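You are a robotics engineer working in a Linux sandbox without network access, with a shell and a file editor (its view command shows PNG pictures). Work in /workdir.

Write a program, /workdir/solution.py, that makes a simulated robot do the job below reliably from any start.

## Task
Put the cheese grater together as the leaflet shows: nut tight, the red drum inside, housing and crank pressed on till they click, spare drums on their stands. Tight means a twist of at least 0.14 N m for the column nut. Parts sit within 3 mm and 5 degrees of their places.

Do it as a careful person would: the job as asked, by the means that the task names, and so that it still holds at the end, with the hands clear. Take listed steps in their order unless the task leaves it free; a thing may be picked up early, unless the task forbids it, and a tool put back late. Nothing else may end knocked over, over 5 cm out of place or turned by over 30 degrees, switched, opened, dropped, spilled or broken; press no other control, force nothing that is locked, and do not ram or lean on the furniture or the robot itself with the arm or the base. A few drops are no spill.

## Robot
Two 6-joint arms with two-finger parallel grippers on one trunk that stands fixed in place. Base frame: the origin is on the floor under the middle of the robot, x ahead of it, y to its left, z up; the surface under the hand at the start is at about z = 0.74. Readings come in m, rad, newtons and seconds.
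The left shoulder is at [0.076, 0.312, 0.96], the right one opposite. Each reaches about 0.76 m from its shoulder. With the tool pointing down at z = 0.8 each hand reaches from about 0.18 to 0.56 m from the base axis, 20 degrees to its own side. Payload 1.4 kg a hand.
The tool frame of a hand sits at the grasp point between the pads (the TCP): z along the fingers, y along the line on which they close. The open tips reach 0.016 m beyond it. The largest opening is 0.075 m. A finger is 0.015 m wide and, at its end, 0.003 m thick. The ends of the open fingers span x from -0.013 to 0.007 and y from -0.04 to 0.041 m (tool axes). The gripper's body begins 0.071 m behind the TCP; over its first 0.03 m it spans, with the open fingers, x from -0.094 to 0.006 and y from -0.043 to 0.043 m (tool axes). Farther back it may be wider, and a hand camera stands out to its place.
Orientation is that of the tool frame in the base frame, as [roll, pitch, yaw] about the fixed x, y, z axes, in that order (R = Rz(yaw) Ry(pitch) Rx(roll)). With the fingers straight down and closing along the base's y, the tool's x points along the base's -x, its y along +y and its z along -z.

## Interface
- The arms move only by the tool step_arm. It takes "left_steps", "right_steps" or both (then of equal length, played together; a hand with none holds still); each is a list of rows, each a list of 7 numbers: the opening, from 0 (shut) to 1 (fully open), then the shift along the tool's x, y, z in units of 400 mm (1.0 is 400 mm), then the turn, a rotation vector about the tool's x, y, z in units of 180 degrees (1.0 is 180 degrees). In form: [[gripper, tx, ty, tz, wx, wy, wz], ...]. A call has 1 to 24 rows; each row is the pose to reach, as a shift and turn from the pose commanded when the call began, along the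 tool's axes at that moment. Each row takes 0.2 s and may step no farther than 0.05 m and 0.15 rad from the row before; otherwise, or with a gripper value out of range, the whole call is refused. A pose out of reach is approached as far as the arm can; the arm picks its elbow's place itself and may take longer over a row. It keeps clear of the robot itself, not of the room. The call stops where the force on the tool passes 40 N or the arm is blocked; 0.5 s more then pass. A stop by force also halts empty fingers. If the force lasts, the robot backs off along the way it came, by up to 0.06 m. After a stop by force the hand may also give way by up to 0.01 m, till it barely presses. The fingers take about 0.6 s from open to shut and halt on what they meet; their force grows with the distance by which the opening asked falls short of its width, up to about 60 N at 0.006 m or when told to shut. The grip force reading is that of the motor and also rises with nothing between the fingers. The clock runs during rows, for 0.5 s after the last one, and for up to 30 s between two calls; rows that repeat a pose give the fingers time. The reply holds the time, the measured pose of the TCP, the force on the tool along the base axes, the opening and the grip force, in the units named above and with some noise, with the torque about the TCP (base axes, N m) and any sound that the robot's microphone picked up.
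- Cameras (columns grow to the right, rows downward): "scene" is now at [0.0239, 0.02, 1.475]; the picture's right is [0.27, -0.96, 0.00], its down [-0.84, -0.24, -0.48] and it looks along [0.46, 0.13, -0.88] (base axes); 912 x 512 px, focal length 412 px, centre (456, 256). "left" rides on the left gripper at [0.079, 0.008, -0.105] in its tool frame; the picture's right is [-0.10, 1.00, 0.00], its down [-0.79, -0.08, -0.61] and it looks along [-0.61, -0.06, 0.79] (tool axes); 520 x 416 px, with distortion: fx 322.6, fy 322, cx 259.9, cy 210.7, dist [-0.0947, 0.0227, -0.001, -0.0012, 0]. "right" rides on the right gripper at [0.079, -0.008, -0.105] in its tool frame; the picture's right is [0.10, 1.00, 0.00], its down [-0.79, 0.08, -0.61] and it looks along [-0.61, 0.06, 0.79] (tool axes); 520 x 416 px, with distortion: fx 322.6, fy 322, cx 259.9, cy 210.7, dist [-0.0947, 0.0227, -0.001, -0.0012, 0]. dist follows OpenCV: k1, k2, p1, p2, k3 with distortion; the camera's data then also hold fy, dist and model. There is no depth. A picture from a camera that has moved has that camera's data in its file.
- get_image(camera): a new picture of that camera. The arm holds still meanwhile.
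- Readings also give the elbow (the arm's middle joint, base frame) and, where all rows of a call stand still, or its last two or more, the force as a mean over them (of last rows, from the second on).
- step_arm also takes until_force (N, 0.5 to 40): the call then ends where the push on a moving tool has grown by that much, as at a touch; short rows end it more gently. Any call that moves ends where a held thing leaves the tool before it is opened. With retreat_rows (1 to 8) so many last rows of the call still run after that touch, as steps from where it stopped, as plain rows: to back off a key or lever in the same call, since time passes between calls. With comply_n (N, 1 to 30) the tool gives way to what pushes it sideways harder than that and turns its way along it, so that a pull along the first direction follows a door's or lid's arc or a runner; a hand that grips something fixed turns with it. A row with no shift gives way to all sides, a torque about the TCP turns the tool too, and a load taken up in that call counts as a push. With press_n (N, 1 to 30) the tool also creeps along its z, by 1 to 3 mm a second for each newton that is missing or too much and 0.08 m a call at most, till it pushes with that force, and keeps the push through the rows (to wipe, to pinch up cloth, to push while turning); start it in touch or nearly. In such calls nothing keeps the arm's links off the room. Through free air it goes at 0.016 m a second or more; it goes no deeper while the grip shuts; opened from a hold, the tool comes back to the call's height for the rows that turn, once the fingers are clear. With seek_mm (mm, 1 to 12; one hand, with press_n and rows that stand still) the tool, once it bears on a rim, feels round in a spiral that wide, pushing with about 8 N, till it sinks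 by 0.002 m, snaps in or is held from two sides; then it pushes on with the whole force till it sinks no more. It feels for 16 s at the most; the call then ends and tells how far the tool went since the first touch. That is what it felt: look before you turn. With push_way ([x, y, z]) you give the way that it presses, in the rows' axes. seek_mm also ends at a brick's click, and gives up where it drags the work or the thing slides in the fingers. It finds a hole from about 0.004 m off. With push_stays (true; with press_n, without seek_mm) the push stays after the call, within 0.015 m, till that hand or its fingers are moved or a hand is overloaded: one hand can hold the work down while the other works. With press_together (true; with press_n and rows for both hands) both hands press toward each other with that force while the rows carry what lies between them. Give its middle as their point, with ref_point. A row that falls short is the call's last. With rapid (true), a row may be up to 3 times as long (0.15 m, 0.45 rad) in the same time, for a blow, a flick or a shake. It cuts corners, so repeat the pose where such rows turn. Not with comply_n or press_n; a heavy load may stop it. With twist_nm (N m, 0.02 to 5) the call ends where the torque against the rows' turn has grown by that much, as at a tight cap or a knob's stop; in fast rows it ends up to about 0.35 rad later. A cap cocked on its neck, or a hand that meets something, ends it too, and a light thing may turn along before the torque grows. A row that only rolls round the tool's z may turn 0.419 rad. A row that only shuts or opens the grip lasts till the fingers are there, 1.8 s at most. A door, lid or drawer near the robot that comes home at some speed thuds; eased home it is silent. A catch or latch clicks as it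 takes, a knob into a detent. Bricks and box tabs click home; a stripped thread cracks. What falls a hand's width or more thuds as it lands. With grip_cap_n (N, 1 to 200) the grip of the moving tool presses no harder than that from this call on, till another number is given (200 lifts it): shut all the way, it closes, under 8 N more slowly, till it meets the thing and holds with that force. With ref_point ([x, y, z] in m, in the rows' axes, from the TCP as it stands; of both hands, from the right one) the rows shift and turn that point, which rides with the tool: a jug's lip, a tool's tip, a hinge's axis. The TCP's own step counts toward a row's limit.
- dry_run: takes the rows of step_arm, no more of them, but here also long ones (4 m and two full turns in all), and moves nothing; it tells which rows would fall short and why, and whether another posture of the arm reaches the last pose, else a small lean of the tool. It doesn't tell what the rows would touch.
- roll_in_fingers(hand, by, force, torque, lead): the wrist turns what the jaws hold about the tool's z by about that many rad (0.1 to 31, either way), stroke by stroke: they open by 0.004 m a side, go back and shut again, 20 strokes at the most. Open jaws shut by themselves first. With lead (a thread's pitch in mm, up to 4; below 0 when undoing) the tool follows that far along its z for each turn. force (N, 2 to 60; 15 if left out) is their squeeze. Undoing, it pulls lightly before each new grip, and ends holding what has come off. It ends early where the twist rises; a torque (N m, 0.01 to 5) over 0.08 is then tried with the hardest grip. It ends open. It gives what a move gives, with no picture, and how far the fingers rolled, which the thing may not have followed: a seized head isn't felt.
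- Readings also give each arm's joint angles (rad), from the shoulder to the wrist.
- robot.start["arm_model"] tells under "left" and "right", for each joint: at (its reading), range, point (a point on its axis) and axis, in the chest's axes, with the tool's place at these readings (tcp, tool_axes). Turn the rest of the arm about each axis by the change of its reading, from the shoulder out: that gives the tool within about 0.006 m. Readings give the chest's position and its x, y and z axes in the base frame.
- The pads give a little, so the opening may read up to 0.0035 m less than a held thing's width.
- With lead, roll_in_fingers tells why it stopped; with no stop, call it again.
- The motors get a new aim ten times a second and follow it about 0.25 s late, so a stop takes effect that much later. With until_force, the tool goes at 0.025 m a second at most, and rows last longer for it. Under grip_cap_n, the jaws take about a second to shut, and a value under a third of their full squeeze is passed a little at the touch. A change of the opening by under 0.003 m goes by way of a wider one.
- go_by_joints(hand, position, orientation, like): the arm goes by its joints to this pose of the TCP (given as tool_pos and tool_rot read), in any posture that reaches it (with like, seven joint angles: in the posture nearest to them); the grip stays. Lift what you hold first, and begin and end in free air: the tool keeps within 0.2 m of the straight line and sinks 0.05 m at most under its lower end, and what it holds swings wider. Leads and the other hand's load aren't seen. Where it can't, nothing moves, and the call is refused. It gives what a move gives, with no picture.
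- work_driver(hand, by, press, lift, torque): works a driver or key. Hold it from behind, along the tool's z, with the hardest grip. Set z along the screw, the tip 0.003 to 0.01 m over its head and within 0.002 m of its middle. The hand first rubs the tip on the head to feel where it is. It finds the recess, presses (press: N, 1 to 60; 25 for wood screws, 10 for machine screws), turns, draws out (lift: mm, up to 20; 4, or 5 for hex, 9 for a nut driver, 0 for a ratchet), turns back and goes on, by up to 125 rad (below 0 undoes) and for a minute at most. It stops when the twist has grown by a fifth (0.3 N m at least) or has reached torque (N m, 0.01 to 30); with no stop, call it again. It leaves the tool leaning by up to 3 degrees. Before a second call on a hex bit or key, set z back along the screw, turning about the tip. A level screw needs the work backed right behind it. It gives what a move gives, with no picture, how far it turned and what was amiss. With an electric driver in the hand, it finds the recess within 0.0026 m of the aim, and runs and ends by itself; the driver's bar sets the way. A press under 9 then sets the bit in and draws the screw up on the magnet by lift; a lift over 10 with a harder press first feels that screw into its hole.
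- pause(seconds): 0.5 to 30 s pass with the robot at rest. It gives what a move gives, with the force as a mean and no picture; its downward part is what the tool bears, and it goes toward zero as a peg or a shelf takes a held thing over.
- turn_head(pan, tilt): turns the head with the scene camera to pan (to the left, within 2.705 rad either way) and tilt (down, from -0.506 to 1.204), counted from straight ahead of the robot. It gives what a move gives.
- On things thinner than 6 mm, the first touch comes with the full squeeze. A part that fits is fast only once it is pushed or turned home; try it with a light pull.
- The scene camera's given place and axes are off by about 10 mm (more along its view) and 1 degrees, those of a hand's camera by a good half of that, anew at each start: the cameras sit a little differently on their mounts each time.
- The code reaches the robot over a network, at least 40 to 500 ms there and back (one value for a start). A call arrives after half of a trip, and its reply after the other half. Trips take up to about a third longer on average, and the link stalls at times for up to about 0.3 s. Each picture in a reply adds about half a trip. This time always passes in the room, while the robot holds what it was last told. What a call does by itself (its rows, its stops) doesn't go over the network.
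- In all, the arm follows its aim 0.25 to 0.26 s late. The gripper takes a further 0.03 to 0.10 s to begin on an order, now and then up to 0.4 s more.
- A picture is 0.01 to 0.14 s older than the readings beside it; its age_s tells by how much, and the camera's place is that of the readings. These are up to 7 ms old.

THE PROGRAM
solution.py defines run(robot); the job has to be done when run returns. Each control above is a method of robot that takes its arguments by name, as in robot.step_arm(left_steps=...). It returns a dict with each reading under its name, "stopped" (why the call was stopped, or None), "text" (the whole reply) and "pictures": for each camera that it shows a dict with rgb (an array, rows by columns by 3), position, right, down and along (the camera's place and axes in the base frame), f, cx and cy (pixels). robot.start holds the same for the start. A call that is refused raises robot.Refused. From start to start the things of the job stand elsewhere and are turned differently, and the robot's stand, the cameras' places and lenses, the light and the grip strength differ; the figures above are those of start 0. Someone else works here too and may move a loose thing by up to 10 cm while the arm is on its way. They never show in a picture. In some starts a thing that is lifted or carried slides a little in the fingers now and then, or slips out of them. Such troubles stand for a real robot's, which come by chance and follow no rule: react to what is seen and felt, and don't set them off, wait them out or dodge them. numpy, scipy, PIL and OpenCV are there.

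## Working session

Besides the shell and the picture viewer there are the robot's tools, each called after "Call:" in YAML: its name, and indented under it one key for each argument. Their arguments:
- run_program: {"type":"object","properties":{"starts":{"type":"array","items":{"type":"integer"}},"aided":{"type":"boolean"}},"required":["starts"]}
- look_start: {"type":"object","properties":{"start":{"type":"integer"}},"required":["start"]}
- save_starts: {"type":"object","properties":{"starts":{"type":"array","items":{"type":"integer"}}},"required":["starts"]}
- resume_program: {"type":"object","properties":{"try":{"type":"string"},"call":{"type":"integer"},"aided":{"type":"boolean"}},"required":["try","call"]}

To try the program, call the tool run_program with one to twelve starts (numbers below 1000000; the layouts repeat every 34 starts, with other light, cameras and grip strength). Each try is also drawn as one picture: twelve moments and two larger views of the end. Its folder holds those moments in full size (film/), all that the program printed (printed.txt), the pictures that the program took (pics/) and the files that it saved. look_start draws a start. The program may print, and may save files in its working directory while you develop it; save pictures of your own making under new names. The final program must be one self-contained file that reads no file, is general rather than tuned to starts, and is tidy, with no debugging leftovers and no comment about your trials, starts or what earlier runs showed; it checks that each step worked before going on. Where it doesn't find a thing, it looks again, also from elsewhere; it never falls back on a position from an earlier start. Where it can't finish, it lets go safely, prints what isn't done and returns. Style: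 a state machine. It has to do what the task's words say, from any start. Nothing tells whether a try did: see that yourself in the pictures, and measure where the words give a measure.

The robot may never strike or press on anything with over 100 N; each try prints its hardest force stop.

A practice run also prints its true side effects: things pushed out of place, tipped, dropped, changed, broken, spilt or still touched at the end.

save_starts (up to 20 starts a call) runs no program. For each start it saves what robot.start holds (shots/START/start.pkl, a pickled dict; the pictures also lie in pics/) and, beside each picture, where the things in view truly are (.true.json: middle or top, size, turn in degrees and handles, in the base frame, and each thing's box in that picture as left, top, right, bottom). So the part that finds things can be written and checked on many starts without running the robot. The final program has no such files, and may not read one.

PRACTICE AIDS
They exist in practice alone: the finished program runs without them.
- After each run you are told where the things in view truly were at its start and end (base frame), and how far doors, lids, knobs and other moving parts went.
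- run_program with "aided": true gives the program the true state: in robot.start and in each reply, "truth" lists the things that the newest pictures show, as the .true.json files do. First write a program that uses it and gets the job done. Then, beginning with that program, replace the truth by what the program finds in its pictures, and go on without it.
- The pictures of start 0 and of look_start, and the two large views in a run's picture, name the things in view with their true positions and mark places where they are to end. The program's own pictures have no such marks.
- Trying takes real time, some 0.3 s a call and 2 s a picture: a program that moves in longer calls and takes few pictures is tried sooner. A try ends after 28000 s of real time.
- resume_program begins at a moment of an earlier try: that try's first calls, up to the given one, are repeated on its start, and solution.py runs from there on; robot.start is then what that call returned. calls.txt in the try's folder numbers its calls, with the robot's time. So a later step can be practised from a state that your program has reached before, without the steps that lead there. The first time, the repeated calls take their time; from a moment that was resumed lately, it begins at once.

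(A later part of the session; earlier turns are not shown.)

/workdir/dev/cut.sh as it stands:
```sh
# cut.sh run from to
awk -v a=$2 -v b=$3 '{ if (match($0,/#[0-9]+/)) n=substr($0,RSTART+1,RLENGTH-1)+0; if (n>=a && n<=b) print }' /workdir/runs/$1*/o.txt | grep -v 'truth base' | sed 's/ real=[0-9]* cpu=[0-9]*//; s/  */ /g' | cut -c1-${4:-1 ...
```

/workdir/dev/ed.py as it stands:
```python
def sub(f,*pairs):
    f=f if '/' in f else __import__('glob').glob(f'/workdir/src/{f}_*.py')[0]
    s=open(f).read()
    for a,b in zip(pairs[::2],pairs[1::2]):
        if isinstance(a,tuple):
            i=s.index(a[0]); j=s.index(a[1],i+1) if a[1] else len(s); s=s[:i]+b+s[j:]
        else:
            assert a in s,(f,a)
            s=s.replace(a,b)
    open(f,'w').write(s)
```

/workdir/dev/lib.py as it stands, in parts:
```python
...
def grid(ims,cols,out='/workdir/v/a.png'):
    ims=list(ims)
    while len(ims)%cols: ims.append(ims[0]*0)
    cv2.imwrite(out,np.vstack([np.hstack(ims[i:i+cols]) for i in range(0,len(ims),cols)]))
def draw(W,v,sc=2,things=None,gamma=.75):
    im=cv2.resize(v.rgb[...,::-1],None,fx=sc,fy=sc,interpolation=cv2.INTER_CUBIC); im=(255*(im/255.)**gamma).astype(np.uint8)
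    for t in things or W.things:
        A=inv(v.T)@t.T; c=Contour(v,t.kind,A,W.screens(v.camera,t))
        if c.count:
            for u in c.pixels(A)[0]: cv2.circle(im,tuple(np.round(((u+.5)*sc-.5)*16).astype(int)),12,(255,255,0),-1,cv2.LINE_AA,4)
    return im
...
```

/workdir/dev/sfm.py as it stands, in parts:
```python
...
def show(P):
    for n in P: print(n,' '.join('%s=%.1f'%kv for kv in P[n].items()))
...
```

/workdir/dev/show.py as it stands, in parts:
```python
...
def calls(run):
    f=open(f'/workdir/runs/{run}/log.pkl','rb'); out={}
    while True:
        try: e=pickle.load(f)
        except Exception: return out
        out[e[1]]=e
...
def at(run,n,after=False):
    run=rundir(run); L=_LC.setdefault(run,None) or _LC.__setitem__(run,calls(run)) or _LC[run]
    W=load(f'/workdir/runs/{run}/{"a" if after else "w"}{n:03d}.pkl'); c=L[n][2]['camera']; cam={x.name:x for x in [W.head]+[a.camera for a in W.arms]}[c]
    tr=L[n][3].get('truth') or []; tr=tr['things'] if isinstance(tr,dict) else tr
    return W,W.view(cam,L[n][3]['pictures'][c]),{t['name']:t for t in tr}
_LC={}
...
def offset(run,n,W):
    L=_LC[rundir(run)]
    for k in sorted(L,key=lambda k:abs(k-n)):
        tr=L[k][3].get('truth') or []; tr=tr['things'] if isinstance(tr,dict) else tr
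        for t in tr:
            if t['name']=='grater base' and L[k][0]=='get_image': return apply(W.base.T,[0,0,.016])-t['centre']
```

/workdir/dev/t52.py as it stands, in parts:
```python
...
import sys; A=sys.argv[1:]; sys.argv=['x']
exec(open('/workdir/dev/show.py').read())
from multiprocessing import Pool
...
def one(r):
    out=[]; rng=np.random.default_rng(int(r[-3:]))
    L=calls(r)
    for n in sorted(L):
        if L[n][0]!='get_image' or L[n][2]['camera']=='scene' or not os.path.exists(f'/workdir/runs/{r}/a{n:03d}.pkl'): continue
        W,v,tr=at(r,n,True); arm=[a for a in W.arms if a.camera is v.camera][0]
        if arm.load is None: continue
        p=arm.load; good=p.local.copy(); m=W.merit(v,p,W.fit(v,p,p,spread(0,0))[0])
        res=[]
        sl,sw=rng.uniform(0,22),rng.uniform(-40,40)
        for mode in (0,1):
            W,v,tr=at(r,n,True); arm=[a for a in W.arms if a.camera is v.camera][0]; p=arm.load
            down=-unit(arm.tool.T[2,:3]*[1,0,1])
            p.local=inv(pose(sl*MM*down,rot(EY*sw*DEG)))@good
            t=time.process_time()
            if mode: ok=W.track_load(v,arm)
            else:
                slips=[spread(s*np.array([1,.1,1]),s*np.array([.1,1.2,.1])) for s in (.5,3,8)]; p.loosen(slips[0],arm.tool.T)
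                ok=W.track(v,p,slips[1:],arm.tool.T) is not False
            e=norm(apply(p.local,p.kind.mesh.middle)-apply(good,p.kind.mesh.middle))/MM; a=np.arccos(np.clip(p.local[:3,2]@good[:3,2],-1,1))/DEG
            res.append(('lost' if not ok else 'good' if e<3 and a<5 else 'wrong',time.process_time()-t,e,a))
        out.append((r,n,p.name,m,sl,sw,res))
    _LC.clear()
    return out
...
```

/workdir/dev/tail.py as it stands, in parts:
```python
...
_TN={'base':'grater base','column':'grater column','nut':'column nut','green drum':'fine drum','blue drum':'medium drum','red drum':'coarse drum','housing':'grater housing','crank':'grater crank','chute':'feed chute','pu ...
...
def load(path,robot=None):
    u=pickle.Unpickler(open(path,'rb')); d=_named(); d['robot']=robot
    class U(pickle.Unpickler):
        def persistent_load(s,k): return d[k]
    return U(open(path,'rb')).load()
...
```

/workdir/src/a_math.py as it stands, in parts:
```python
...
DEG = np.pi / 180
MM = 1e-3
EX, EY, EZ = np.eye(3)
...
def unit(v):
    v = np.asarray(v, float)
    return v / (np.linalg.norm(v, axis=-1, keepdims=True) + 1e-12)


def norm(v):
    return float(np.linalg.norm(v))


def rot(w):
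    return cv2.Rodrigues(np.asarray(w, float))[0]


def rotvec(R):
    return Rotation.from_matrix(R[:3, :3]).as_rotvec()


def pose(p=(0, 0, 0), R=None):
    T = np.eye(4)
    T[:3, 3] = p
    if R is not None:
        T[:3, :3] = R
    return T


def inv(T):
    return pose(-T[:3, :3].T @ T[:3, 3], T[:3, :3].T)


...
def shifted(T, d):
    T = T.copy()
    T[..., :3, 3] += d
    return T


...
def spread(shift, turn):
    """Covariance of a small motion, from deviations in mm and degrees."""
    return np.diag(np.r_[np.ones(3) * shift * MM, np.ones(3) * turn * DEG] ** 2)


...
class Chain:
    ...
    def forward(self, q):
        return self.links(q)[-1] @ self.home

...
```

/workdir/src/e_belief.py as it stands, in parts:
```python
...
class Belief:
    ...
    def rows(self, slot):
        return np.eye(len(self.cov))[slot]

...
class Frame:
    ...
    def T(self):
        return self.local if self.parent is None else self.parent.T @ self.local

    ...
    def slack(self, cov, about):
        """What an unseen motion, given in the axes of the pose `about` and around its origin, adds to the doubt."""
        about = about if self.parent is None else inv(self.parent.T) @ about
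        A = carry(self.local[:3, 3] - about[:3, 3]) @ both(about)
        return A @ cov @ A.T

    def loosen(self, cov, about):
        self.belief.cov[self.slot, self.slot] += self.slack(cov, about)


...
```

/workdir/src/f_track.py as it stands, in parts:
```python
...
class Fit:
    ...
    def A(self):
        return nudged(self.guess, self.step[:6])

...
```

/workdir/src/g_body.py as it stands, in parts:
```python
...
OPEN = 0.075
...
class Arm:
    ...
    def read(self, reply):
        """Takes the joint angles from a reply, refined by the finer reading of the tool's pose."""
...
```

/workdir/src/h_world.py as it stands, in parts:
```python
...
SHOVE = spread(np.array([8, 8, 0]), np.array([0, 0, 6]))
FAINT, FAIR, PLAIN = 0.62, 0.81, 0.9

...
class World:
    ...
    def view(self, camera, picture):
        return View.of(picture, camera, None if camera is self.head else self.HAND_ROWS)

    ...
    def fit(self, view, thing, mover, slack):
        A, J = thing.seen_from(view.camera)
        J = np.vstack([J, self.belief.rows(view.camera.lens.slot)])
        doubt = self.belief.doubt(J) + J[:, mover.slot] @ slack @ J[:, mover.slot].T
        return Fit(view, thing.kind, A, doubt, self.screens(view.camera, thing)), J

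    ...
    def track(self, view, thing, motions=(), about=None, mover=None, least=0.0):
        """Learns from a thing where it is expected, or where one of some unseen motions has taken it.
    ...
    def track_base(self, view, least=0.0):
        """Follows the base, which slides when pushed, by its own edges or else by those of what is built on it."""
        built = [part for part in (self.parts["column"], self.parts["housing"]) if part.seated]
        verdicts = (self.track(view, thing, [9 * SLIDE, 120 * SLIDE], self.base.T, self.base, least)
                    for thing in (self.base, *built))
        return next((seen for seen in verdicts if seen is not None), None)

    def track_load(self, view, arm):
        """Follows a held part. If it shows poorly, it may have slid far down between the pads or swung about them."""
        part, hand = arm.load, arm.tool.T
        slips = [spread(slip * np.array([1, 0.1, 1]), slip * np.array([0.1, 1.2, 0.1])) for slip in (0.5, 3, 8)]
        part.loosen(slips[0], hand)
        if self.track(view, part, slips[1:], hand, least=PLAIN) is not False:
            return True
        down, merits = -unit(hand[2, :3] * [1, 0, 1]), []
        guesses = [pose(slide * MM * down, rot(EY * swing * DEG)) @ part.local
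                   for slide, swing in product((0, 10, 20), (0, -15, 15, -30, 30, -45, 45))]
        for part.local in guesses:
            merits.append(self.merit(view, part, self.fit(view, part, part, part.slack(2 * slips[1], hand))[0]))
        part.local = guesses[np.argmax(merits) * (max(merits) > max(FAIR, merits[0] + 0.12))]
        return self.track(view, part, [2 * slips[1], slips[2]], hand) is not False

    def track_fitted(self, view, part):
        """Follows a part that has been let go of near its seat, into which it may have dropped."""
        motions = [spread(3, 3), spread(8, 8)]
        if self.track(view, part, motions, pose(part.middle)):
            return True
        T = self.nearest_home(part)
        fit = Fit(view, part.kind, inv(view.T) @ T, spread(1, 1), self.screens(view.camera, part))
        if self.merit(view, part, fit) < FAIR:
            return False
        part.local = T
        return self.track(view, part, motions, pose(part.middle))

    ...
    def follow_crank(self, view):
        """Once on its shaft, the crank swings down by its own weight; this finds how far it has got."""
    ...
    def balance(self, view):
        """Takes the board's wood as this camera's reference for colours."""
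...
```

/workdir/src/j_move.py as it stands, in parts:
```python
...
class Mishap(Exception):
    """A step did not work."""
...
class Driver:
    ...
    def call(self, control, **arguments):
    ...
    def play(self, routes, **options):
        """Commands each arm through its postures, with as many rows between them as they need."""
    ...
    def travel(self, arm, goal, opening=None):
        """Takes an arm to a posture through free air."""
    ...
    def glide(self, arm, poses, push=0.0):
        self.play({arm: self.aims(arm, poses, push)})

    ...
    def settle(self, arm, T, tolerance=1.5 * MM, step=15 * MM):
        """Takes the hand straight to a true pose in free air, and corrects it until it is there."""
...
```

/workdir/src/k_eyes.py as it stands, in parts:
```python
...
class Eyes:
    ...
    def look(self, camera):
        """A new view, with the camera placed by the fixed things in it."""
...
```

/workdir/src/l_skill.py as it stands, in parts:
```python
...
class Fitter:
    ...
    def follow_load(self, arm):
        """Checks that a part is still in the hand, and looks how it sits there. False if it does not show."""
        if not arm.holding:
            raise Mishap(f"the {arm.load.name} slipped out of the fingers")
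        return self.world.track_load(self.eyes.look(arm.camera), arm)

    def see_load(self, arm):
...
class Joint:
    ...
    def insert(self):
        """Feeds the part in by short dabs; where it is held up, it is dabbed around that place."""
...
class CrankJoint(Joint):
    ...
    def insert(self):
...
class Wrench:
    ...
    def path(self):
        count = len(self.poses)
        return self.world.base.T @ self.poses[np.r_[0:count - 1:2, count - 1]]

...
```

```bash
cd /workdir && cat > /tmp/e.py <<'E'
import sys; sys.path.insert(0,'/workdir/dev')
from ed import sub
sub('h',('''    def track_load(self''','''    def track_fitted'''),'''    def track_load(self, view, arm):
        """Follows a held part, which may have slid down between the pads or swung about them."""
        part, hand = arm.load, arm.tool.T
        part.loosen(0.25 * SLIP, hand)

        def merit(local, motion):
            part.local = local
            return self.merit(view, part, self.fit(view, part, part, part.slack(motion, hand))[0])

        if merit(part.local, 0 * SLIP) < max(FAIR, merit(part.local, 64 * SLIP) - 0.075):
            down = -unit(hand[2, :3] * [1, 0, 1])
            guesses = [pose(slide * MM * down, rot(EY * swing * DEG)) @ part.local
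                       for slide, swing in product((0, 10, 20), (0, -15, 15, -30, 30, -45, 45))]
            merits = [merit(guess, 12 * SLIP) for guess in guesses]
            part.local = guesses[np.argmax(merits) * (max(merits) > max(FAINT, merits[0] + 0.1))]
        return self.track(view, part, [12 * SLIP, 64 * SLIP], hand)

''','''FAINT, FAIR, PLAIN =''','''SLIP = spread(np.array([1, 0.1, 1]), np.array([0.1, 1.2, 0.1]))
FAINT, FAIR, PLAIN =''')
sub('l','''self.eyes.look(arm.camera), arm)
''','''self.eyes.look(arm.camera), arm) is not False
''')
s=open('/workdir/dev/t52.py').read()
s=s.replace('''            p.local=inv(pose(sl*MM*down,rot(EY*sw*DEG)))@good''','''            k=1 if mode else rng.choice([0,0,.1,.25]); p.local=inv(pose(k*sl*MM*down,rot(EY*k*sw*DEG)))@good''')
s=s.replace('if mode: ok=W.track_load(v,arm)','if 1: ok=W.track_load(v,arm) is not False').replace("'good' if e<3 and a<5","'good' if e<1.5+1.5*mode and a<3+2*mode")
s+='''    for e in [e for e in R if e[6][0][0]!='good'][:25]: print('small',e[0][-3:],e[1],e[2],'m %.2f slide %.0f swing %.0f'%e[3:6],e[6][0][0],'%.1f mm %.0f deg'%e[6][0][2:])
'''
open('/workdir/dev/t52.py','w').write(s.replace('Pool(4)','Pool(2)'))
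E
python3 /tmp/e.py;  OMP_NUM_THREADS=1 timeout 570 python3 dev/t52.py 038
```

```text
column 36 merit [ 86.4 116.2 123.9] old {'good': 34, 'wrong': 2} new {'good': 35, 'wrong': 1} t 2.7
nut 32 merit [104.6 106.6 112.3] old {'good': 30, 'wrong': 2} new {'good': 30, 'wrong': 2} t 1.1
green drum 30 merit [ 93.1  96.  101.6] old {'good': 30} new {'good': 30} t 2.5
blue drum 30 merit [ 82.2  84.4 100.2] old {'good': 30} new {'good': 30} t 2.5
housing 37 merit [76.1 83.3 90.6] old {'good': 37} new {'good': 36, 'wrong': 1} t 2.2
red drum 33 merit [75.9 81.7 90.7] old {'good': 32, 'wrong': 1} new {'good': 32, 'wrong': 1} t 2.7
crank 34 merit [ 90.3  93.5 104.8] old {'good': 34} new {'good': 34} t 1.7
chute 32 merit [89.  91.3 97.1] old {'good': 32} new {'good': 31, 'wrong': 1} t 1.8
pusher 30 merit [69.5 72.4 80.2] old {'good': 30} new {'good': 29, 'wrong': 1} t 2.1
cup 30 merit [82.6 86.3 93.8] old {'good': 30} new {'good': 29, 'wrong': 1} t 2.2
220 58 nut m 1.19 slide 7 swing 22 wrong 6 mm 25 deg
221 212 red drum m 0.85 slide 15 swing 34 wrong 4 mm 4 deg
222 32 column m 0.86 slide 8 swing 16 wrong 5 mm 5 deg
222 73 nut m 1.25 slide 15 swing 12 wrong 2 mm 11 deg
223 197 housing m 0.85 slide 2 swing -39 wrong 5 mm 4 deg
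224 300 chute m 0.91 slide 11 swing -19 wrong 9 mm 27 deg
224 318 pusher m 0.82 slide 10 swing 17 wrong 3 mm 1 deg
224 349 cup m 0.88 slide 5 swing -10 wrong 4 mm 9 deg
small 215 34 column m 1.26 slide 19 swing 2 wrong 1.9 mm 0 deg
small 221 59 nut m 1.15 slide 7 swing 33 wrong 0.6 mm 4 deg
small 221 212 red drum m 0.85 slide 15 swing 34 wrong 3.4 mm 3 deg
small 222 32 column m 0.86 slide 8 swing 16 wrong 4.6 mm 4 deg
small 222 85 nut m 1.28 slide 17 swing 37 wrong 2.0 mm 6 deg
```

```bash
cd /workdir && cat > /tmp/t.py <<'E'
import sys; sys.argv=['x']
exec(open('/workdir/dev/show.py').read())
for r,n in (('038_start221',212),('038_start222',32),('038_start224',300),('038_start223',197),('038_start222',85),('038_start215',34)):
    W0,v0,tr=at(r,n,True); W,v,tr=at(r,n,False); arm=[a for a in W.arms if a.camera is v.camera][0]; p=arm.load
    W.track_base(v,FAIR); W.track(v,W.board); W.balance(v)
    l0=p.local.copy(); ok=W.track_load(v,arm); p0=W0.parts[p.name]
    t=tr.get(_TN[p.name]); o=offset(r,n,W)
    print(r,n,p.name,ok,'old err',(p0.middle-t['centre']-o)*1e3,'tilt %.0f'%(np.arccos(p0.T[2,2])/DEG),'m %.2f'%W0.merit(v0,p0,W0.fit(v0,p0,p0,spread(0,0))[0]),'| new',(p.middle-t['centre']-o)*1e3,'tilt %.0f/%d'%(np.arccos(p.T[2,2])/DEG,t['tilt']),'m %.2f'%W.merit(v,p,W.fit(v,p,p,spread(0,0))[0]))
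E
python3 /tmp/t.py; bash dev/cut.sh 038_start222 24 50 | cut -c1-150; grep -n -A8 "carry chute" runs/040_start332/o.txt | head -12;  grep -n -A8 "carry blue" runs/040_start334/o.txt | head
```

```text
038_start221 212 red drum True old err [ 0.9 -0.6  0.8] tilt 90 m 0.85 | new [ 1.  -0.2  0.9] tilt 90/90 m 0.85
038_start222 32 column True old err [2.1 2.2 4.5] tilt 1 m 0.86 | new [-0.1  0.3  1.1] tilt 4/3 m 1.17
038_start224 300 chute True old err [-0.6  0.8  1.1] tilt 1 m 0.91 | new [-0.5  0.4  1.1] tilt 1/1 m 0.91
038_start223 197 housing True old err [-0.6  0.5  0.3] tilt 1 m 0.85 | new [-0.7  0.4  0.4] tilt 1/1 m 0.85
038_start222 85 nut True old err [0.7 0.2 0.5] tilt 0 m 1.28 | new [0.7 0.1 0.7] tilt 0/1 m 1.28
038_start215 34 column True old err [ 0.4 -0.7 -0.1] tilt 1 m 1.26 | new [ 0.4 -0.7 -0. ] tilt 1/1 m 1.26
 #24 pic scene
== #24 t=79 real=270 mem=185,cpu=57 inspect column
 #26 pic right
 column True q0.77 n462 s0 d[-0. -0.2 -0. 0. -0. -0. ] err [-2.7 0.9 0.7] tilt 0.2/0
 find column True 1.20 err [-2.7 0.9 0.7] tilt 0.2/0
== #26 t=83 real=292 mem=185,cpu=65 plan column
 plan right tilt 20 at [ -0. -44.3 52.9] w 0.034 seat True cost 0.3
== #26 t=83 real=292 mem=185,cpu=65 pick column
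 #28 pic right
 column True q0.80 n339 s1 d[ 0.2 -0.4 1.4 0.3 0.2 0.1] err [-0.4 2.5 -0. ] tilt 0.5/0
== #30 t=97 real=303 mem=185,cpu=66 carry column
 #32 pic right
 column True q0.58 n347 s15 d[ 1. -25.9 14.9 -1.7 -0.1 0.2] err [1.2 3.8 4.5] tilt 0.8/3
 #34 pic right
 column True q0.75 n354 s2 d[ 2.1 -16.3 -10.3 13.5 1.1 0.8] err [ 0.3 0.6 -0.8] tilt 14.2/14
 #36 pic right
 column True q0.77 n306 s4 d[ 3.5 -11.7 -14.2 13.1 2. 1.7] err [-1.3 1.1 0.8] tilt 14.2/15
 #38 pic right
 column True q0.82 n306 s0 d[ 0.4 0. 0.1 -0. 0.3 0.1] err [-2. 1.9 2. ] tilt 0.3/1
== #42 t=116 real=332 mem=185,cpu=70 inspect column
 #44 pic right
 column True q0.74 n415 s0 d[ 0. -0.1 0. 0. 0. 0. ] err [-1.5 2.8 -0.6] tilt 0.4/0
 find column True 1.09 err [-1.5 2.8 -0.6] tilt 0.4/0
== #44 t=118 real=345 mem=185,cpu=77 plan column
 plan right tilt 10 at [ -0. -44.1 53.5] w 0.034 seat True cost 0.3
== #44 t=118 real=345 mem=185,cpu=77 pick column
 #46 pic right
 column True q0.79 n375 s0 d[-0.4 -0.1 -0.8 0.2 -0.1 -0.2] err [-0.9 2.2 0. ] tilt 0.4/0
== #48 t=130 real=352 mem=185,cpu=78 carry column
 #50 pic right
 column True q0.77 n353 s0 d[ 0. 0.5 -0.7 -0.1 -0.1 -0.3] err [-0.6 1.5 0.4] tilt 0.7/0
314:== #269 t=656 real=825 mem=190,cpu=133 carry chute
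315-  #271 pic right
316-     chute True q0.64 n327 s2 d[-0.1 -0.  -1.8 -0.2  0.1 -0.3] err [ 2.1 -2.8  1.5] tilt 0.9/0
317-  #273 pic right
318-     chute True q0.59 n327 s1 d[ 0.  -0.1 -0.6  0.3 -0.1  0.1] err [ 1.  -1.   1.2] tilt 0.5/1
319-== #273 t=662 real=836 mem=190,cpu=135 fit chute
320-  #276 pic right
321-     chute True q0.58 n327 s3 d[ 0.  -0.1 -0.4  0.2  0.1 -0.2] err [ 0.8 -1.2  0.5] tilt 0.7/1
322-   > to -2 #277 h -0.1 [-0.2 -0.2 -0.1] [-0.  -0.1  0.1] F [4.1, 2.3, 2.1] w 0.0542
172:== #154 t=477 real=680 mem=188,cpu=92 carry blue drum
173-  #156 pic left
174-     blue drum True q0.78 n375 s0 d[ 0.   0.4 -0.6  0.   0.  -0.2] err [-0.2 -7.2  0.4] tilt 0.9/0
175-  #158 pic left
176-     blue drum True q0.76 n330 s0 d[ 0.  -0.1 -0.3  0.1 -0.   0. ] err [-0.5 -7.4 -0.1] tilt 0.2/1
177-== #158 t=484 real=693 mem=188,cpu=95 fit blue drum
178-  #161 pic left
179-     blue drum True q0.73 n292 s0 d[ 0.  -0.  -0.1  0.1 -0.1  0.1] err [-0.9 -6.9  0.6] tilt 0.1/0
180-   > to -2 #162 h -0.9 [-0.1  0.5 -0.9] [ 0.  -0.2  0.1] F [-1.6, 0.3, 1.4] w 0.0505
```

```bash
cd /workdir && cat > /tmp/e.py <<'E'
import sys; sys.path.insert(0,'/workdir/dev')
from ed import sub
sub('h','product((0, 10, 20), (0, -15','product((0, 10, 20, 30), (0, -15')
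sub('l','''        self.driver.settle(arm, shifted(T, 4 * MM * EZ) @ inv(part.local), 2 * MM)
        self.driver.glide(arm, line(arm.tool.T, shifted(T, -2 * MM * EZ) @ inv(part.local), 3 * MM))
''','''        with suppress(Blocked):
            self.driver.settle(arm, shifted(T, 4 * MM * EZ) @ inv(part.local), 2 * MM)
            self.driver.glide(arm, line(arm.tool.T, shifted(T, -2 * MM * EZ) @ inv(part.local), 3 * MM))
''')
sub('j','''def line(A, B, step):''','''class Blocked(Mishap):
    """A hand, or what it holds, met something short of where it was to go."""


def line(A, B, step):''','''raise Mishap(f"something is in''','''raise Blocked(f"something is in''',
('''        count = max(map(len, rows.values()))''','''    def travel('''),'''        count, steps = min(max(map(len, rows.values())), 24), {}
        chunks = {arm: (qs + qs[-1:] * count)[:count] for arm, qs in rows.items()}
        for arm, chunk in chunks.items():
            moves = inv(arm.chain.forward(arm.aim)) @ [arm.chain.forward(q) for q in chunk]
            steps[arm.hand + "_steps"] = [np.r_[arm.opening / OPEN, D[:3, 3] / 0.4, rotvec(D) / np.pi].tolist()
                                          for D in moves]
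        reply = self.call("step_arm", **steps, **options)
        short = "out of reach" in reply["text"]
        for arm, chunk in chunks.items():
            arm.aim, arm.anchored = chunk[-1], not (short or reply["stopped"])
        if reply["stopped"]:
            raise (Slip if "left the tool" in reply["stopped"] else Mishap)(reply["stopped"])
        if short and any(norm(arm.aim - arm.q) > 0.2 for arm in chunks):
            raise Mishap("a pose was out of reach")
        rest = {arm: qs[count:] for arm, qs in rows.items() if len(qs) > count}
        if rest:
            self.play(rest, **options)

''')
sub('a','import re\n','import re\nfrom contextlib import suppress\n')
E
python3 /tmp/e.py
cat > /tmp/t.py <<'E'
import sys; sys.argv=['x']
exec(open('/workdir/dev/show.py').read())
ims=[]
for r,n,f in (('040_start332',271,'039_start332/pics/302_right.png'),('040_start334',158,'039_start334/pics/198_left.png'),('040_start334',158,'039_start334/pics/202_left.png')):
    W,v,tr=at(r,n,True); arm=[a for a in W.arms if a.camera is v.camera][0]; p=arm.load
    pic=dict(_LC[r][n][3]['pictures'][arm.hand]); pic['rgb']=cv2.imread('/workdir/runs/'+f)[...,::-1].copy(); v=W.view(arm.camera,pic)
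    l0=p.local.copy(); ok=W.track_load(v,arm); D=p.local@inv(l0)
    print(ok,D[:3,3]*1e3,rotvec(D)/DEG,'m %.2f'%W.merit(v,p,W.fit(v,p,p,spread(0,0))[0]))
    ims.append(draw(W,v,1,[p]))
grid(ims,3)
E
python3 /tmp/t.py
```

```text
True [ 0.7 -0.6 16.4] [ 1.2 27.5  0.2] m 0.70
True [-6.4  0.  -1.4] [-0.1 35.1  0.1] m 0.88
True [-6.5  0.  -1.2] [-0.2 35.1  0.2] m 0.92
```

View /workdir/v/a.png

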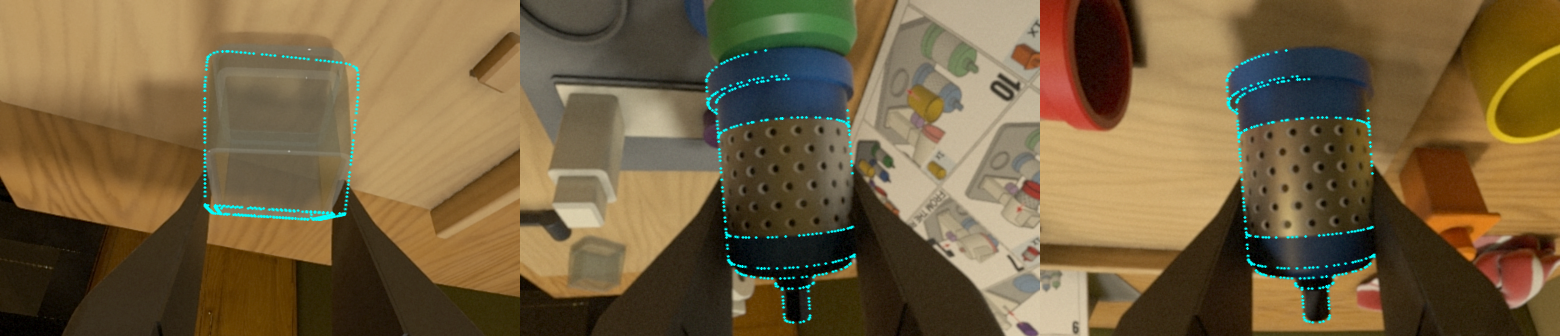

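```bash
cd /workdir && cat > /tmp/t.py <<'E'
import sys; sys.argv=['x']
exec(open('/workdir/dev/show.py').read())
import json
ims=[]
r,n='040_start332',271
for f in ('297','302','316'):
    f='039_start332/pics/%s_right.png'%f
    W,v,tr=at(r,n,True); arm=[a for a in W.arms if a.camera is v.camera][0]; p=arm.load
    pic=dict(_LC[r][n][3]['pictures'][arm.hand]); pic['rgb']=cv2.imread('/workdir/runs/'+f)[...,::-1].copy(); v=W.view(arm.camera,pic)
    j=json.load(open('/workdir/runs/'+f[:-3]+'json')); C=pose(j['position'],np.column_stack([j['right'],j['down'],j['along']])); H=C@inv(arm.camera.local); print('tool',H[:3,3]*1e3,'down in tool',-H[2,:3]*100)
    l0=p.local.copy(); res=[]
    if '297' in f: arm.width=.075
    for x in range(-30,31,10):
      for z in range(-10,71,10):
        for sw in range(-45,31,15):
            p.local=pose([x*MM,0,z*MM],rot(EY*sw*DEG))@l0; F=W.fit(v,p,p,p.slack(12*SLIP,arm.tool.T))[0]; res.append((W.merit(v,p,F),x,z,sw,inv(arm.tool.T)@v.T@F.A))
    res.sort(key=lambda e:-e[0])
    for e in res[:3]: D=e[4]@inv(l0); print('%.2f'%e[0],e[1:4],D[:3,3]*1e3,rotvec(D)/DEG,'TCP in part',inv(e[4])[:3,3]*1e3,'part in room',(H@e[4])[:3,3]*1e3,np.arccos((H@e[4])[2,2])/DEG)
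    p.local=res[0][4]; print('grasp',inv(l0)[:3,3]*1e3)
    ims.append(draw(W,v,1,[p]))
grid(ims,3)
E
python3 /tmp/t.py; grep -n -A8 "^CHUTE" src/d_kit.py
```

```text
tool [ 428.5 -374.3  849.1] down in tool [36.   2.5 93.3]
0.93 (-20, 70, 30) [-12.6   2.9  63.3] [-0.9 32.5 -1. ] TCP in part [-1.3 60.  69.5] part in room [ 433.2 -388.4  758.4] 31.526791064072686
0.93 (-10, 70, 30) [-12.6   2.9  63.3] [-0.9 32.5 -0.9] TCP in part [-1.3 60.  69.5] part in room [ 433.2 -388.4  758.4] 31.498135896584618
0.93 (-10, 60, 30) [-12.6   2.9  63.3] [-0.9 32.5 -0.9] TCP in part [-1.3 60.  69.5] part in room [ 433.2 -388.4  758.5] 31.516748888426427
grasp [ 0.  2. 41.]
tool [ 434.2 -383.1  838. ] down in tool [37.   5.2 92.8]
0.75 (-20, 30, 30) [-9.2  0.  29.8] [ 0.9 37.1 -1.5] TCP in part [ 0.2 32.  49.5] part in room [ 429.3 -381.8  779.3] 35.72277139477953
0.73 (0, 20, 30) [-5.4 -1.3 24. ] [ 0.7 27.2  0.2] TCP in part [ 1.1 23.3 53.3] part in room [ 428.9 -382.6  780. ] 25.78919019988495
0.73 (0, 40, 30) [-5.7 -1.4 24.4] [ 0.7 27.2  0.4] TCP in part [ 1.2 23.8 53.4] part in room [ 429.  -382.9  779.8] 25.758273167670623
grasp [ 0.  2. 41.]
tool [ 379.1 -405.8  827.8] down in tool [36.5  4.1 93. ]
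0.95 (-20, 10, 15) [-16.4   0.3  11.3] [ 0.4 25.  -0.1] TCP in part [-0.2 21.6 37.4] part in room [ 377.4 -410.7  784.9] 23.781688514004077
0.94 (-20, 0, 15) [-16.3   0.3  11.2] [ 0.4 25.  -0. ] TCP in part [-0.2 21.5 37.4] part in room [ 377.4 -410.6  785. ] 23.78366692460119
0.94 (-10, 0, 15) [-16.2   0.3  11.1] [ 0.4 25.  -0. ] TCP in part [-0.2 21.3 37.4] part in room [ 377.4 -410.4  785.1] 23.773459680480943
grasp [ 0.  2. 41.]
108:CHUTE = Kind(
109-    [loft([(25.4, 22.3, 4, 0), (28.7, 25.9, 7.8, 0), (28.7, 25.9, 7.8, 10)]),
110-     loft([(28.7, 25.9, 7.8, 10), (25.2, 22.2, 4.5, 54.1), (21.7, 18.7, 1.3, 54.1), (21.7, 18.7, 1.3, 11),
111-           (25.4, 22.3, 4, 11), (25.4, 22.3, 4, 0), (26, 23, 4, 0)])],
112-    [Solid(29, 26, 7, 0, 14), Solid(27, 24, 5, 0, 55)],
113-    fold=2, rests=[-EZ, EZ, (1, 0, 0.075), (0, 1, 0.075)],
114-    grips=[Grip((0, 0, 38), ON_X, 55, 12), Grip((0, 0, 38), ON_Y, 49, 12)])
115-PUSHER = Kind(
116-    [loft([(0, 0, 0, 0), (20, 17.9, 1.5, 0), (20, 17.9, 1.5, 60.3)]), block(25, 22.4, 3.5, 60.3, 63.1),
```

View /workdir/v/a.png

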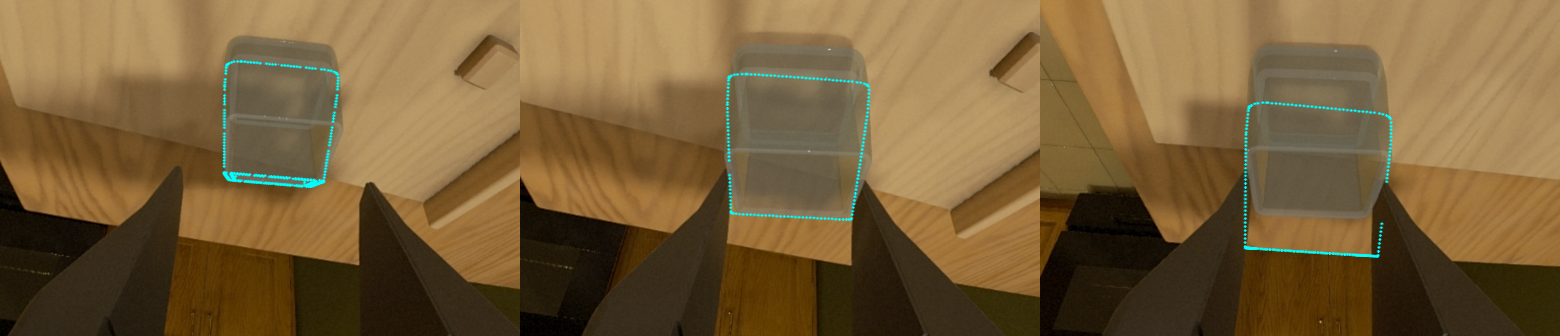

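```bash
cd /workdir && sed -i 's/for sw in range(-45,31,15)/for sw in (0,)/' /tmp/t.py && sed -i 's/    ims.append(draw(W,v,1,\[p\]))/    ims.append(draw(W,v,2,[p])[:560,300:860])/' /tmp/t.py && python3 /tmp/t.py
```

```text
tool [ 428.5 -374.3  849.1] down in tool [36.   2.5 93.3]
0.90 (20, 70, 0) [24.1  0.9 85.6] [-0.2  0.9 -0.3] TCP in part [ -1.   10.1 129.6] part in room [ 429.1 -385.   719.5] 1.6407468123347295
0.88 (10, 40, 0) [ 7.4  2.2 49. ] [ 0.4 -3.5 -0. ] TCP in part [-2.6  9.  90.1] part in room [ 432.5 -389.8  759.9] 4.947304607651283
0.85 (20, 40, 0) [ 9.2  2.1 50.2] [ 0.6 -5.5  0. ] TCP in part [-2.8  5.8 91.9] part in room [ 432.3 -390.   758.3] 6.874832655994324
grasp [ 0.  2. 41.]
tool [ 434.2 -383.1  838. ] down in tool [37.   5.2 92.8]
0.00 (-30, -10, 0) [-23.   -0.4  -9.3] [ 0.6 -4.7 -0.4] TCP in part [ 0.9 21.8 26. ] part in room [ 438.8 -407.3  814.7] 7.473674589562293
0.00 (-30, 0, 0) [-28.9   1.    3.7] [-0.8 -8.1  0.1] TCP in part [-0.8 31.1 38.6] part in room [ 444.2 -418.9  805.2] 10.078611170831497
0.00 (-30, 10, 0) [-32.6   0.1   9.9] [-1.3 -6.6  0.7] TCP in part [-0.  36.  43.1] part in room [ 444.9 -423.5  800.6] 8.431929733690476
grasp [ 0.  2. 41.]
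tool [ 379.1 -405.8  827.8] down in tool [36.5  4.1 93. ]
0.00 (-30, -10, 0) [-21.3  -0.3 -11.5] [ 0.7 -5.1  0.3] TCP in part [ 0.5 19.6 24.5] part in room [ 378.2 -428.1  805.8] 7.187356802933219
0.00 (-30, 0, 0) [-26.9   0.2  10.5] [0.1 4.2 0. ] TCP in part [-0.1 30.9 39.5] part in room [ 378.6 -434.7  786.9] 3.884551361724072
0.00 (-30, 10, 0) [-32.    0.1   9.6] [ 0.  -5.9  0.2] TCP in part [ 0.  35.4 42.5] part in room [ 379.2 -446.3  790.2] 7.693954772804294
grasp [ 0.  2. 41.]
```

View /workdir/v/a.png

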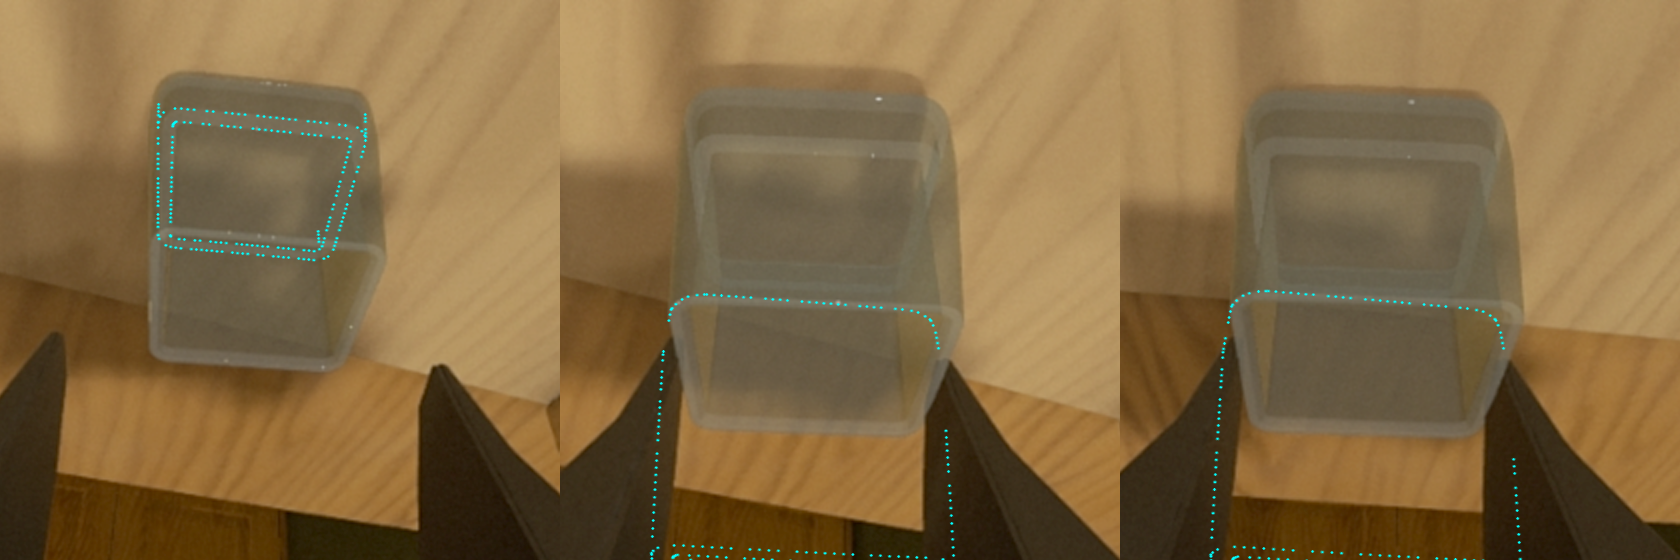

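```bash
cd /workdir && sed -i 's/res.append((W.merit(v,p,F),/res.append((F.quality,/; s/^    l0=p.local.copy(); res=\[\]/    l0=p.local.copy(); res=[]; W.board.known=False/' /tmp/t.py && python3 /tmp/t.py
```

```text
tool [ 428.5 -374.3  849.1] down in tool [36.   2.5 93.3]
0.73 (0, 40, 0) [ 7.9  2.3 50.6] [ 0.9 -0.8 -0.2] TCP in part [-3.2 11.2 91.4] part in room [ 431.7 -388.2  758.1] 3.1946131052990525
0.72 (10, 50, 0) [ 7.9  2.3 50.6] [ 0.9 -0.8 -0.2] TCP in part [-3.2 11.2 91.4] part in room [ 431.7 -388.2  758.1] 3.1765930183819453
0.72 (10, 60, 0) [ 7.9  2.3 50.6] [ 0.9 -0.8 -0.2] TCP in part [-3.2 11.3 91.4] part in room [ 431.7 -388.1  758. ] 3.129502689664725
grasp [ 0.  2. 41.]
tool [ 434.2 -383.1  838. ] down in tool [37.   5.2 92.8]
0.67 (0, 30, 0) [10.1 -0.5 19.7] [-1.  -0.  -3.3] TCP in part [ 0.2 -0.8 63. ] part in room [ 430.7 -385.3  775.1] 3.7380062856978746
0.67 (10, 30, 0) [10.1 -0.5 19.7] [-1.  -0.  -3.3] TCP in part [ 0.2 -0.8 63. ] part in room [ 430.7 -385.3  775.1] 3.7320088467663544
0.66 (0, 20, 0) [10.1 -0.5 19.7] [-1.  -0.  -3.3] TCP in part [ 0.2 -0.8 63. ] part in room [ 430.7 -385.3  775.1] 3.7332524576527346
grasp [ 0.  2. 41.]
tool [ 379.1 -405.8  827.8] down in tool [36.5  4.1 93. ]
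0.68 (0, 20, 0) [10.  -0.6 19.9] [-0.3 -1.7 -3.1] TCP in part [ 0.1 -1.2 63.1] part in room [ 375.4 -408.2  764.8] 4.530314459593574
0.68 (0, 30, 0) [10.  -0.6 20. ] [-0.3 -1.7 -3.1] TCP in part [ 0.1 -1.2 63.1] part in room [ 375.4 -408.2  764.8] 4.52351059315928
0.68 (10, 10, 0) [10.  -0.6 19.9] [-0.3 -1.7 -3.1] TCP in part [ 0.1 -1.3 63.1] part in room [ 375.4 -408.2  764.9] 4.538402113301357
grasp [ 0.  2. 41.]
```

View /workdir/v/a.png

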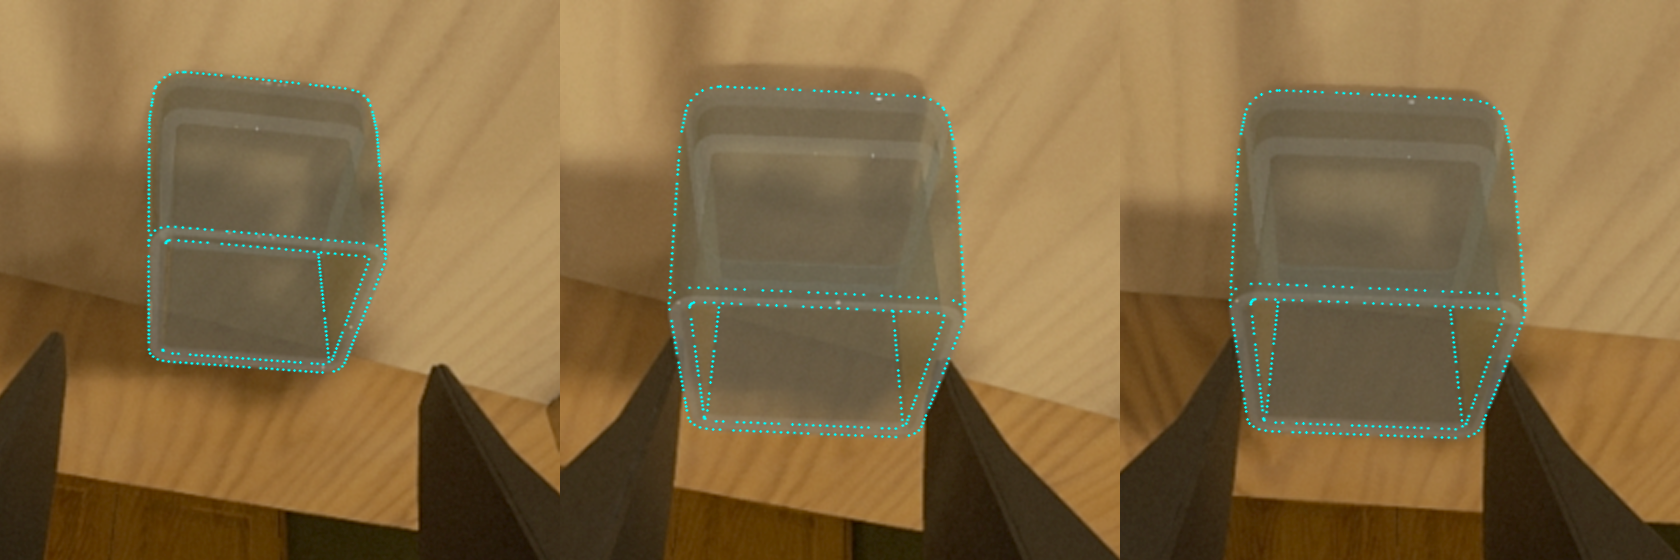

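```bash
cd /workdir && sed -i 's/^SLIP = spread(np.array(\[1, 0.1, 1\]), np.array(\[0.1, 1.2, 0.1\]))/SLIP = spread(np.array([1, 0.1, 1]), np.array([0.25, 1.2, 0.3]))/' src/h_world.py && cat > /tmp/t.py <<'E'
import sys; sys.argv=['x']
exec(open('/workdir/dev/show.py').read())
for r,n,f in (('040_start332',271,'039_start332/pics/302_right.png'),('040_start332',271,'039_start332/pics/316_right.png'),('040_start334',158,'039_start334/pics/198_left.png')):
    W,v,tr=at(r,n,True); arm=[a for a in W.arms if a.camera is v.camera][0]; p=arm.load
    pic=dict(_LC[r][n][3]['pictures'][arm.hand]); pic['rgb']=cv2.imread('/workdir/runs/'+f)[...,::-1].copy(); v=W.view(arm.camera,pic)
    l0=p.local.copy(); ok=W.track_load(v,arm); D=p.local@inv(l0)
    print(ok,D[:3,3]*1e3,rotvec(D)/DEG,'m %.2f'%W.merit(v,p,W.fit(v,p,p,spread(0,0))[0]))
E
python3 /tmp/t.py; OMP_NUM_THREADS=1 timeout 560 python3 dev/t52.py 037_start21[0-7]
```

```text
True [10.2 -0.4 19.6] [-0.8 -0.1 -3.3] m 1.01
True [10.1 -0.5 19.8] [-0.2 -1.7 -3.1] m 1.03
True [-6.4  0.  -1.4] [-0.1 35.1  0.1] m 0.88
```

```bash
cd /workdir && time (OMP_NUM_THREADS=1 timeout 570 python3 dev/t52.py '037_start21[0-5]')
```

```text
column 21 merit [108.5 111.8 119.9] old {'good': 20, 'wrong': 1} new {'good': 21} t 4.1
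nut 20 merit [ 85.5  99.5 110.8] old {'good': 18, 'wrong': 2} new {'wrong': 6, 'good': 14} t 1.4
green drum 22 merit [ 78.7  97.9 104.5] old {'good': 21, 'wrong': 1} new {'good': 22} t 3.7
blue drum 17 merit [ 62.5  91.9 101.2] old {'good': 16, 'wrong': 1} new {'good': 17} t 3.6
housing 26 merit [81.8 86.1 96.6] old {'good': 26} new {'good': 26} t 5.5
red drum 20 merit [73.9 83.  93.2] old {'good': 19, 'wrong': 1} new {'good': 20} t 5.5
crank 20 merit [ 89.6  92.6 102.8] old {'good': 19, 'wrong': 1} new {'good': 19, 'wrong': 1} t 2.2
chute 18 merit [ 91.8  94.8 102.3] old {'good': 17, 'wrong': 1} new {'good': 15, 'wrong': 3} t 2.8
pusher 34 merit [64.3 71.4 80.2] old {'good': 32, 'wrong': 2} new {'good': 33, 'wrong': 1} t 3.7
cup 18 merit [89.  90.4 96.6] old {'good': 18} new {'good': 18} t 2.9
210 69 nut m 1.33 slide 7 swing 35 wrong 5 mm 24 deg
210 71 nut m 1.16 slide 19 swing 16 wrong 5 mm 23 deg
210 73 nut m 1.15 slide 1 swing 19 wrong 3 mm 19 deg
210 294 chute m 1.04 slide 15 swing 36 wrong 11 mm 2 deg
212 282 chute m 0.96 slide 22 swing 16 wrong 7 mm 2 deg
212 302 pusher m 0.68 slide 2 swing 17 wrong 3 mm 4 deg
213 71 nut m 1.14 slide 22 swing -11 wrong 4 mm 5 deg
213 75 nut m 1.10 slide 19 swing 33 wrong 4 mm 4 deg
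214 278 chute m 1.04 slide 19 swing -32 wrong 14 mm 1 deg
215 76 nut m 1.12 slide 18 swing 12 wrong 3 mm 4 deg
215 336 crank m 0.90 slide 13 swing 15 wrong 12 mm 2 deg
small 210 71 nut m 1.16 slide 19 swing 16 wrong 2.2 mm 2 deg
small 210 156 green drum m 1.08 slide 21 swing -2 wrong 2.4 mm 0 deg
small 210 315 pusher m 0.64 slide 21 swing 29 wrong 1.8 mm 3 deg
small 211 182 blue drum m 0.63 slide 4 swing 23 wrong 2.4 mm 2 deg
small 211 239 red drum m 0.97 slide 19 swing -5 wrong 1.8 mm 0 deg
small 212 302 pusher m 0.68 slide 2 swing 17 wrong 3.1 mm 4 deg
small 214 57 nut m 1.08 slide 15 swing 5 wrong 1.6 mm 0 deg
small 214 246 crank m 0.90 slide 5 swing -20 wrong 2.6 mm 1 deg
small 214 278 chute m 1.04 slide 19 swing -32 wrong 12.4 mm 7 deg
small 215 35 column m 1.25 slide 19 swing 2 wrong 2.0 mm 0 deg
real	7m19.695s
user	12m7.889s
sys	0m2.299s
```

```bash
cd /workdir && cat > dev/t53.py <<'E'
"""real in-hand pictures: old result against new"""
import sys; A=sys.argv[1:]; sys.argv=['x']
exec(open('/workdir/dev/show.py').read())
from multiprocessing import Pool
def one(r):
    L=calls(r); out=[]; N=0; slow=0
    for n in sorted(L):
        if L[n][0]!='get_image' or L[n][2]['camera']=='scene' or not os.path.exists(f'/workdir/runs/{r}/a{n:03d}.pkl'): continue
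        W=load(f'/workdir/runs/{r}/w{n:03d}.pkl')
        if [a for a in W.arms if a.hand==L[n][2]['camera']][0].load is None: continue
        W0,v0,tr=at(r,n,True); W,v,tr=at(r,n,False); arm=[a for a in W.arms if a.camera is v.camera][0]; p=arm.load
        W.track_base(v,FAIR); W.track(v,W.board); W.balance(v); W.follow_crank(v)
        for q in W.parts.values():
            if q.seated: W.track(v,q)
        t0=time.process_time(); ok=W.track_load(v,arm); p0=W0.parts[p.name]; N+=1; slow+=time.process_time()-t0>1
        t=tr.get(_TN[p.name])
        if t and (not ok or norm(p0.middle-p.middle)>1*MM):
            o=offset(r,n,W)
            out.append(' '.join(map(str,(r,n,p.name,ok,'old err',(p0.middle-t['centre']-o)*1e3,'tilt %.0f'%(np.arccos(p0.T[2,2])/DEG),'m %.2f'%W0.merit(v0,p0,W0.fit(v0,p0,p0,spread(0,0))[0]),'| new',(p.middle-t['centre']-o)*1e3,'tilt %.0f/%d'%(np.arccos(p.T[2,2])/DEG,t['tilt']),'m %.2f'%W.merit(v,p,W.fit(v,p,p,spread(0,0))[0])))))
    _LC.clear(); return out+['%s %d pics, %d wide'%(r,N,slow)]
if __name__=='__main__':
    rs=[os.path.basename(x) for g in A[0].split(',') for x in sorted(glob.glob(f'/workdir/runs/{g}*'))]
    for o in Pool(2).imap(one,rs): print('\n'.join(o),flush=True)
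E
OMP_NUM_THREADS=1 timeout 570 python3 dev/t53.py 037,038_start22[0-4]
```

```text
037_start209 34 pics, 5 wide
037_start210 294 chute True old err [-0.5  0.2 -0.4] tilt 1 m 1.04 | new [-0.5  1.3 -0.1] tilt 1/1 m 1.04
037_start210 298 chute True old err [-0.2  0.4  0.7] tilt 1 m 1.03 | new [-0.7  1.3  0.5] tilt 1/1 m 1.04
037_start210 315 pusher True old err [0.2 1.4 1.6] tilt 1 m 0.64 | new [-1.1  2.1  2.5] tilt 2/1 m 0.75
037_start210 33 pics, 7 wide
037_start211 182 blue drum True old err [ 1.4 -1.9 -0.1] tilt 2 m 0.63 | new [ 0.  -0.2  0.2] tilt 1/1 m 1.02
037_start211 31 pics, 5 wide
037_start212 302 pusher True old err [3.7 0.4 0.4] tilt 1 m 0.68 | new [0.6 0.4 0.1] tilt 5/2 m 0.78
037_start212 32 pics, 3 wide
037_start213 576 chute True old err [1.3 0.8 0.7] tilt 1 m 1.07 | new [0.7 0.2 1.3] tilt 0/0 m 1.07
037_start213 584 chute True old err [ 1.8 -1.1  1.1] tilt 1 m 1.05 | new [1.1 0.5 1. ] tilt 1/1 m 1.05
037_start213 36 pics, 5 wide
037_start214 32 pics, 1 wide
037_start215 52 pics, 14 wide
037_start216 32 pics, 3 wide
037_start217 31 pics, 3 wide
037_start218 279 chute True old err [ 2.3 -1.1  1.7] tilt 1 m 1.00 | new [ 1.2 -0.4  1.5] tilt 1/1 m 1.00
037_start218 30 pics, 0 wide
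038_start220 301 chute True old err [ 1.9 -2.7  1.6] tilt 1 m 1.01 | new [ 0.9 -2.2  1.3] tilt 1/1 m 1.01
038_start220 318 pusher True old err [ 1.1 -0.6  0.6] tilt 1 m 0.73 | new [-0.3  0.6  2.1] tilt 3/1 m 0.73
038_start220 34 pics, 3 wide
038_start221 272 chute True old err [ 0.  -0.2  2. ] tilt 1 m 0.92 | new [-0.6  0.2  1. ] tilt 1/1 m 0.92
038_start221 30 pics, 4 wide
038_start222 32 column True old err [2.1 2.2 4.5] tilt 1 m 0.86 | new [0.3 0.6 0.4] tilt 4/3 m 1.18
038_start222 36 column True old err [-0.1 -0.1  0.8] tilt 14 m 1.16 | new [-2.9 -0.3 -2.3] tilt 18/15 m 1.17
038_start222 297 crank True old err [ 0.9  0.6 -0.5] tilt 90 m 1.13 | new [1.6 0.2 0.5] tilt 90/92 m 1.14
038_start222 364 cup True old err [ 0.2 -0.7  0.2] tilt 0 m 0.85 | new [0.5 0.3 1. ] tilt 0/0 m 0.85
038_start222 37 pics, 5 wide
038_start223 320 cup True old err [-0.7 -2.  -0.6] tilt 0 m 0.91 | new [ 0.2 -0.9  0.6] tilt 1/1 m 0.91
038_start223 325 cup True old err [0.2 0.5 1.5] tilt 0 m 0.89 | new [-0.8  0.1  1.2] tilt 0/1 m 0.89
038_start223 32 pics, 2 wide
038_start224 32 pics, 3 wide
```

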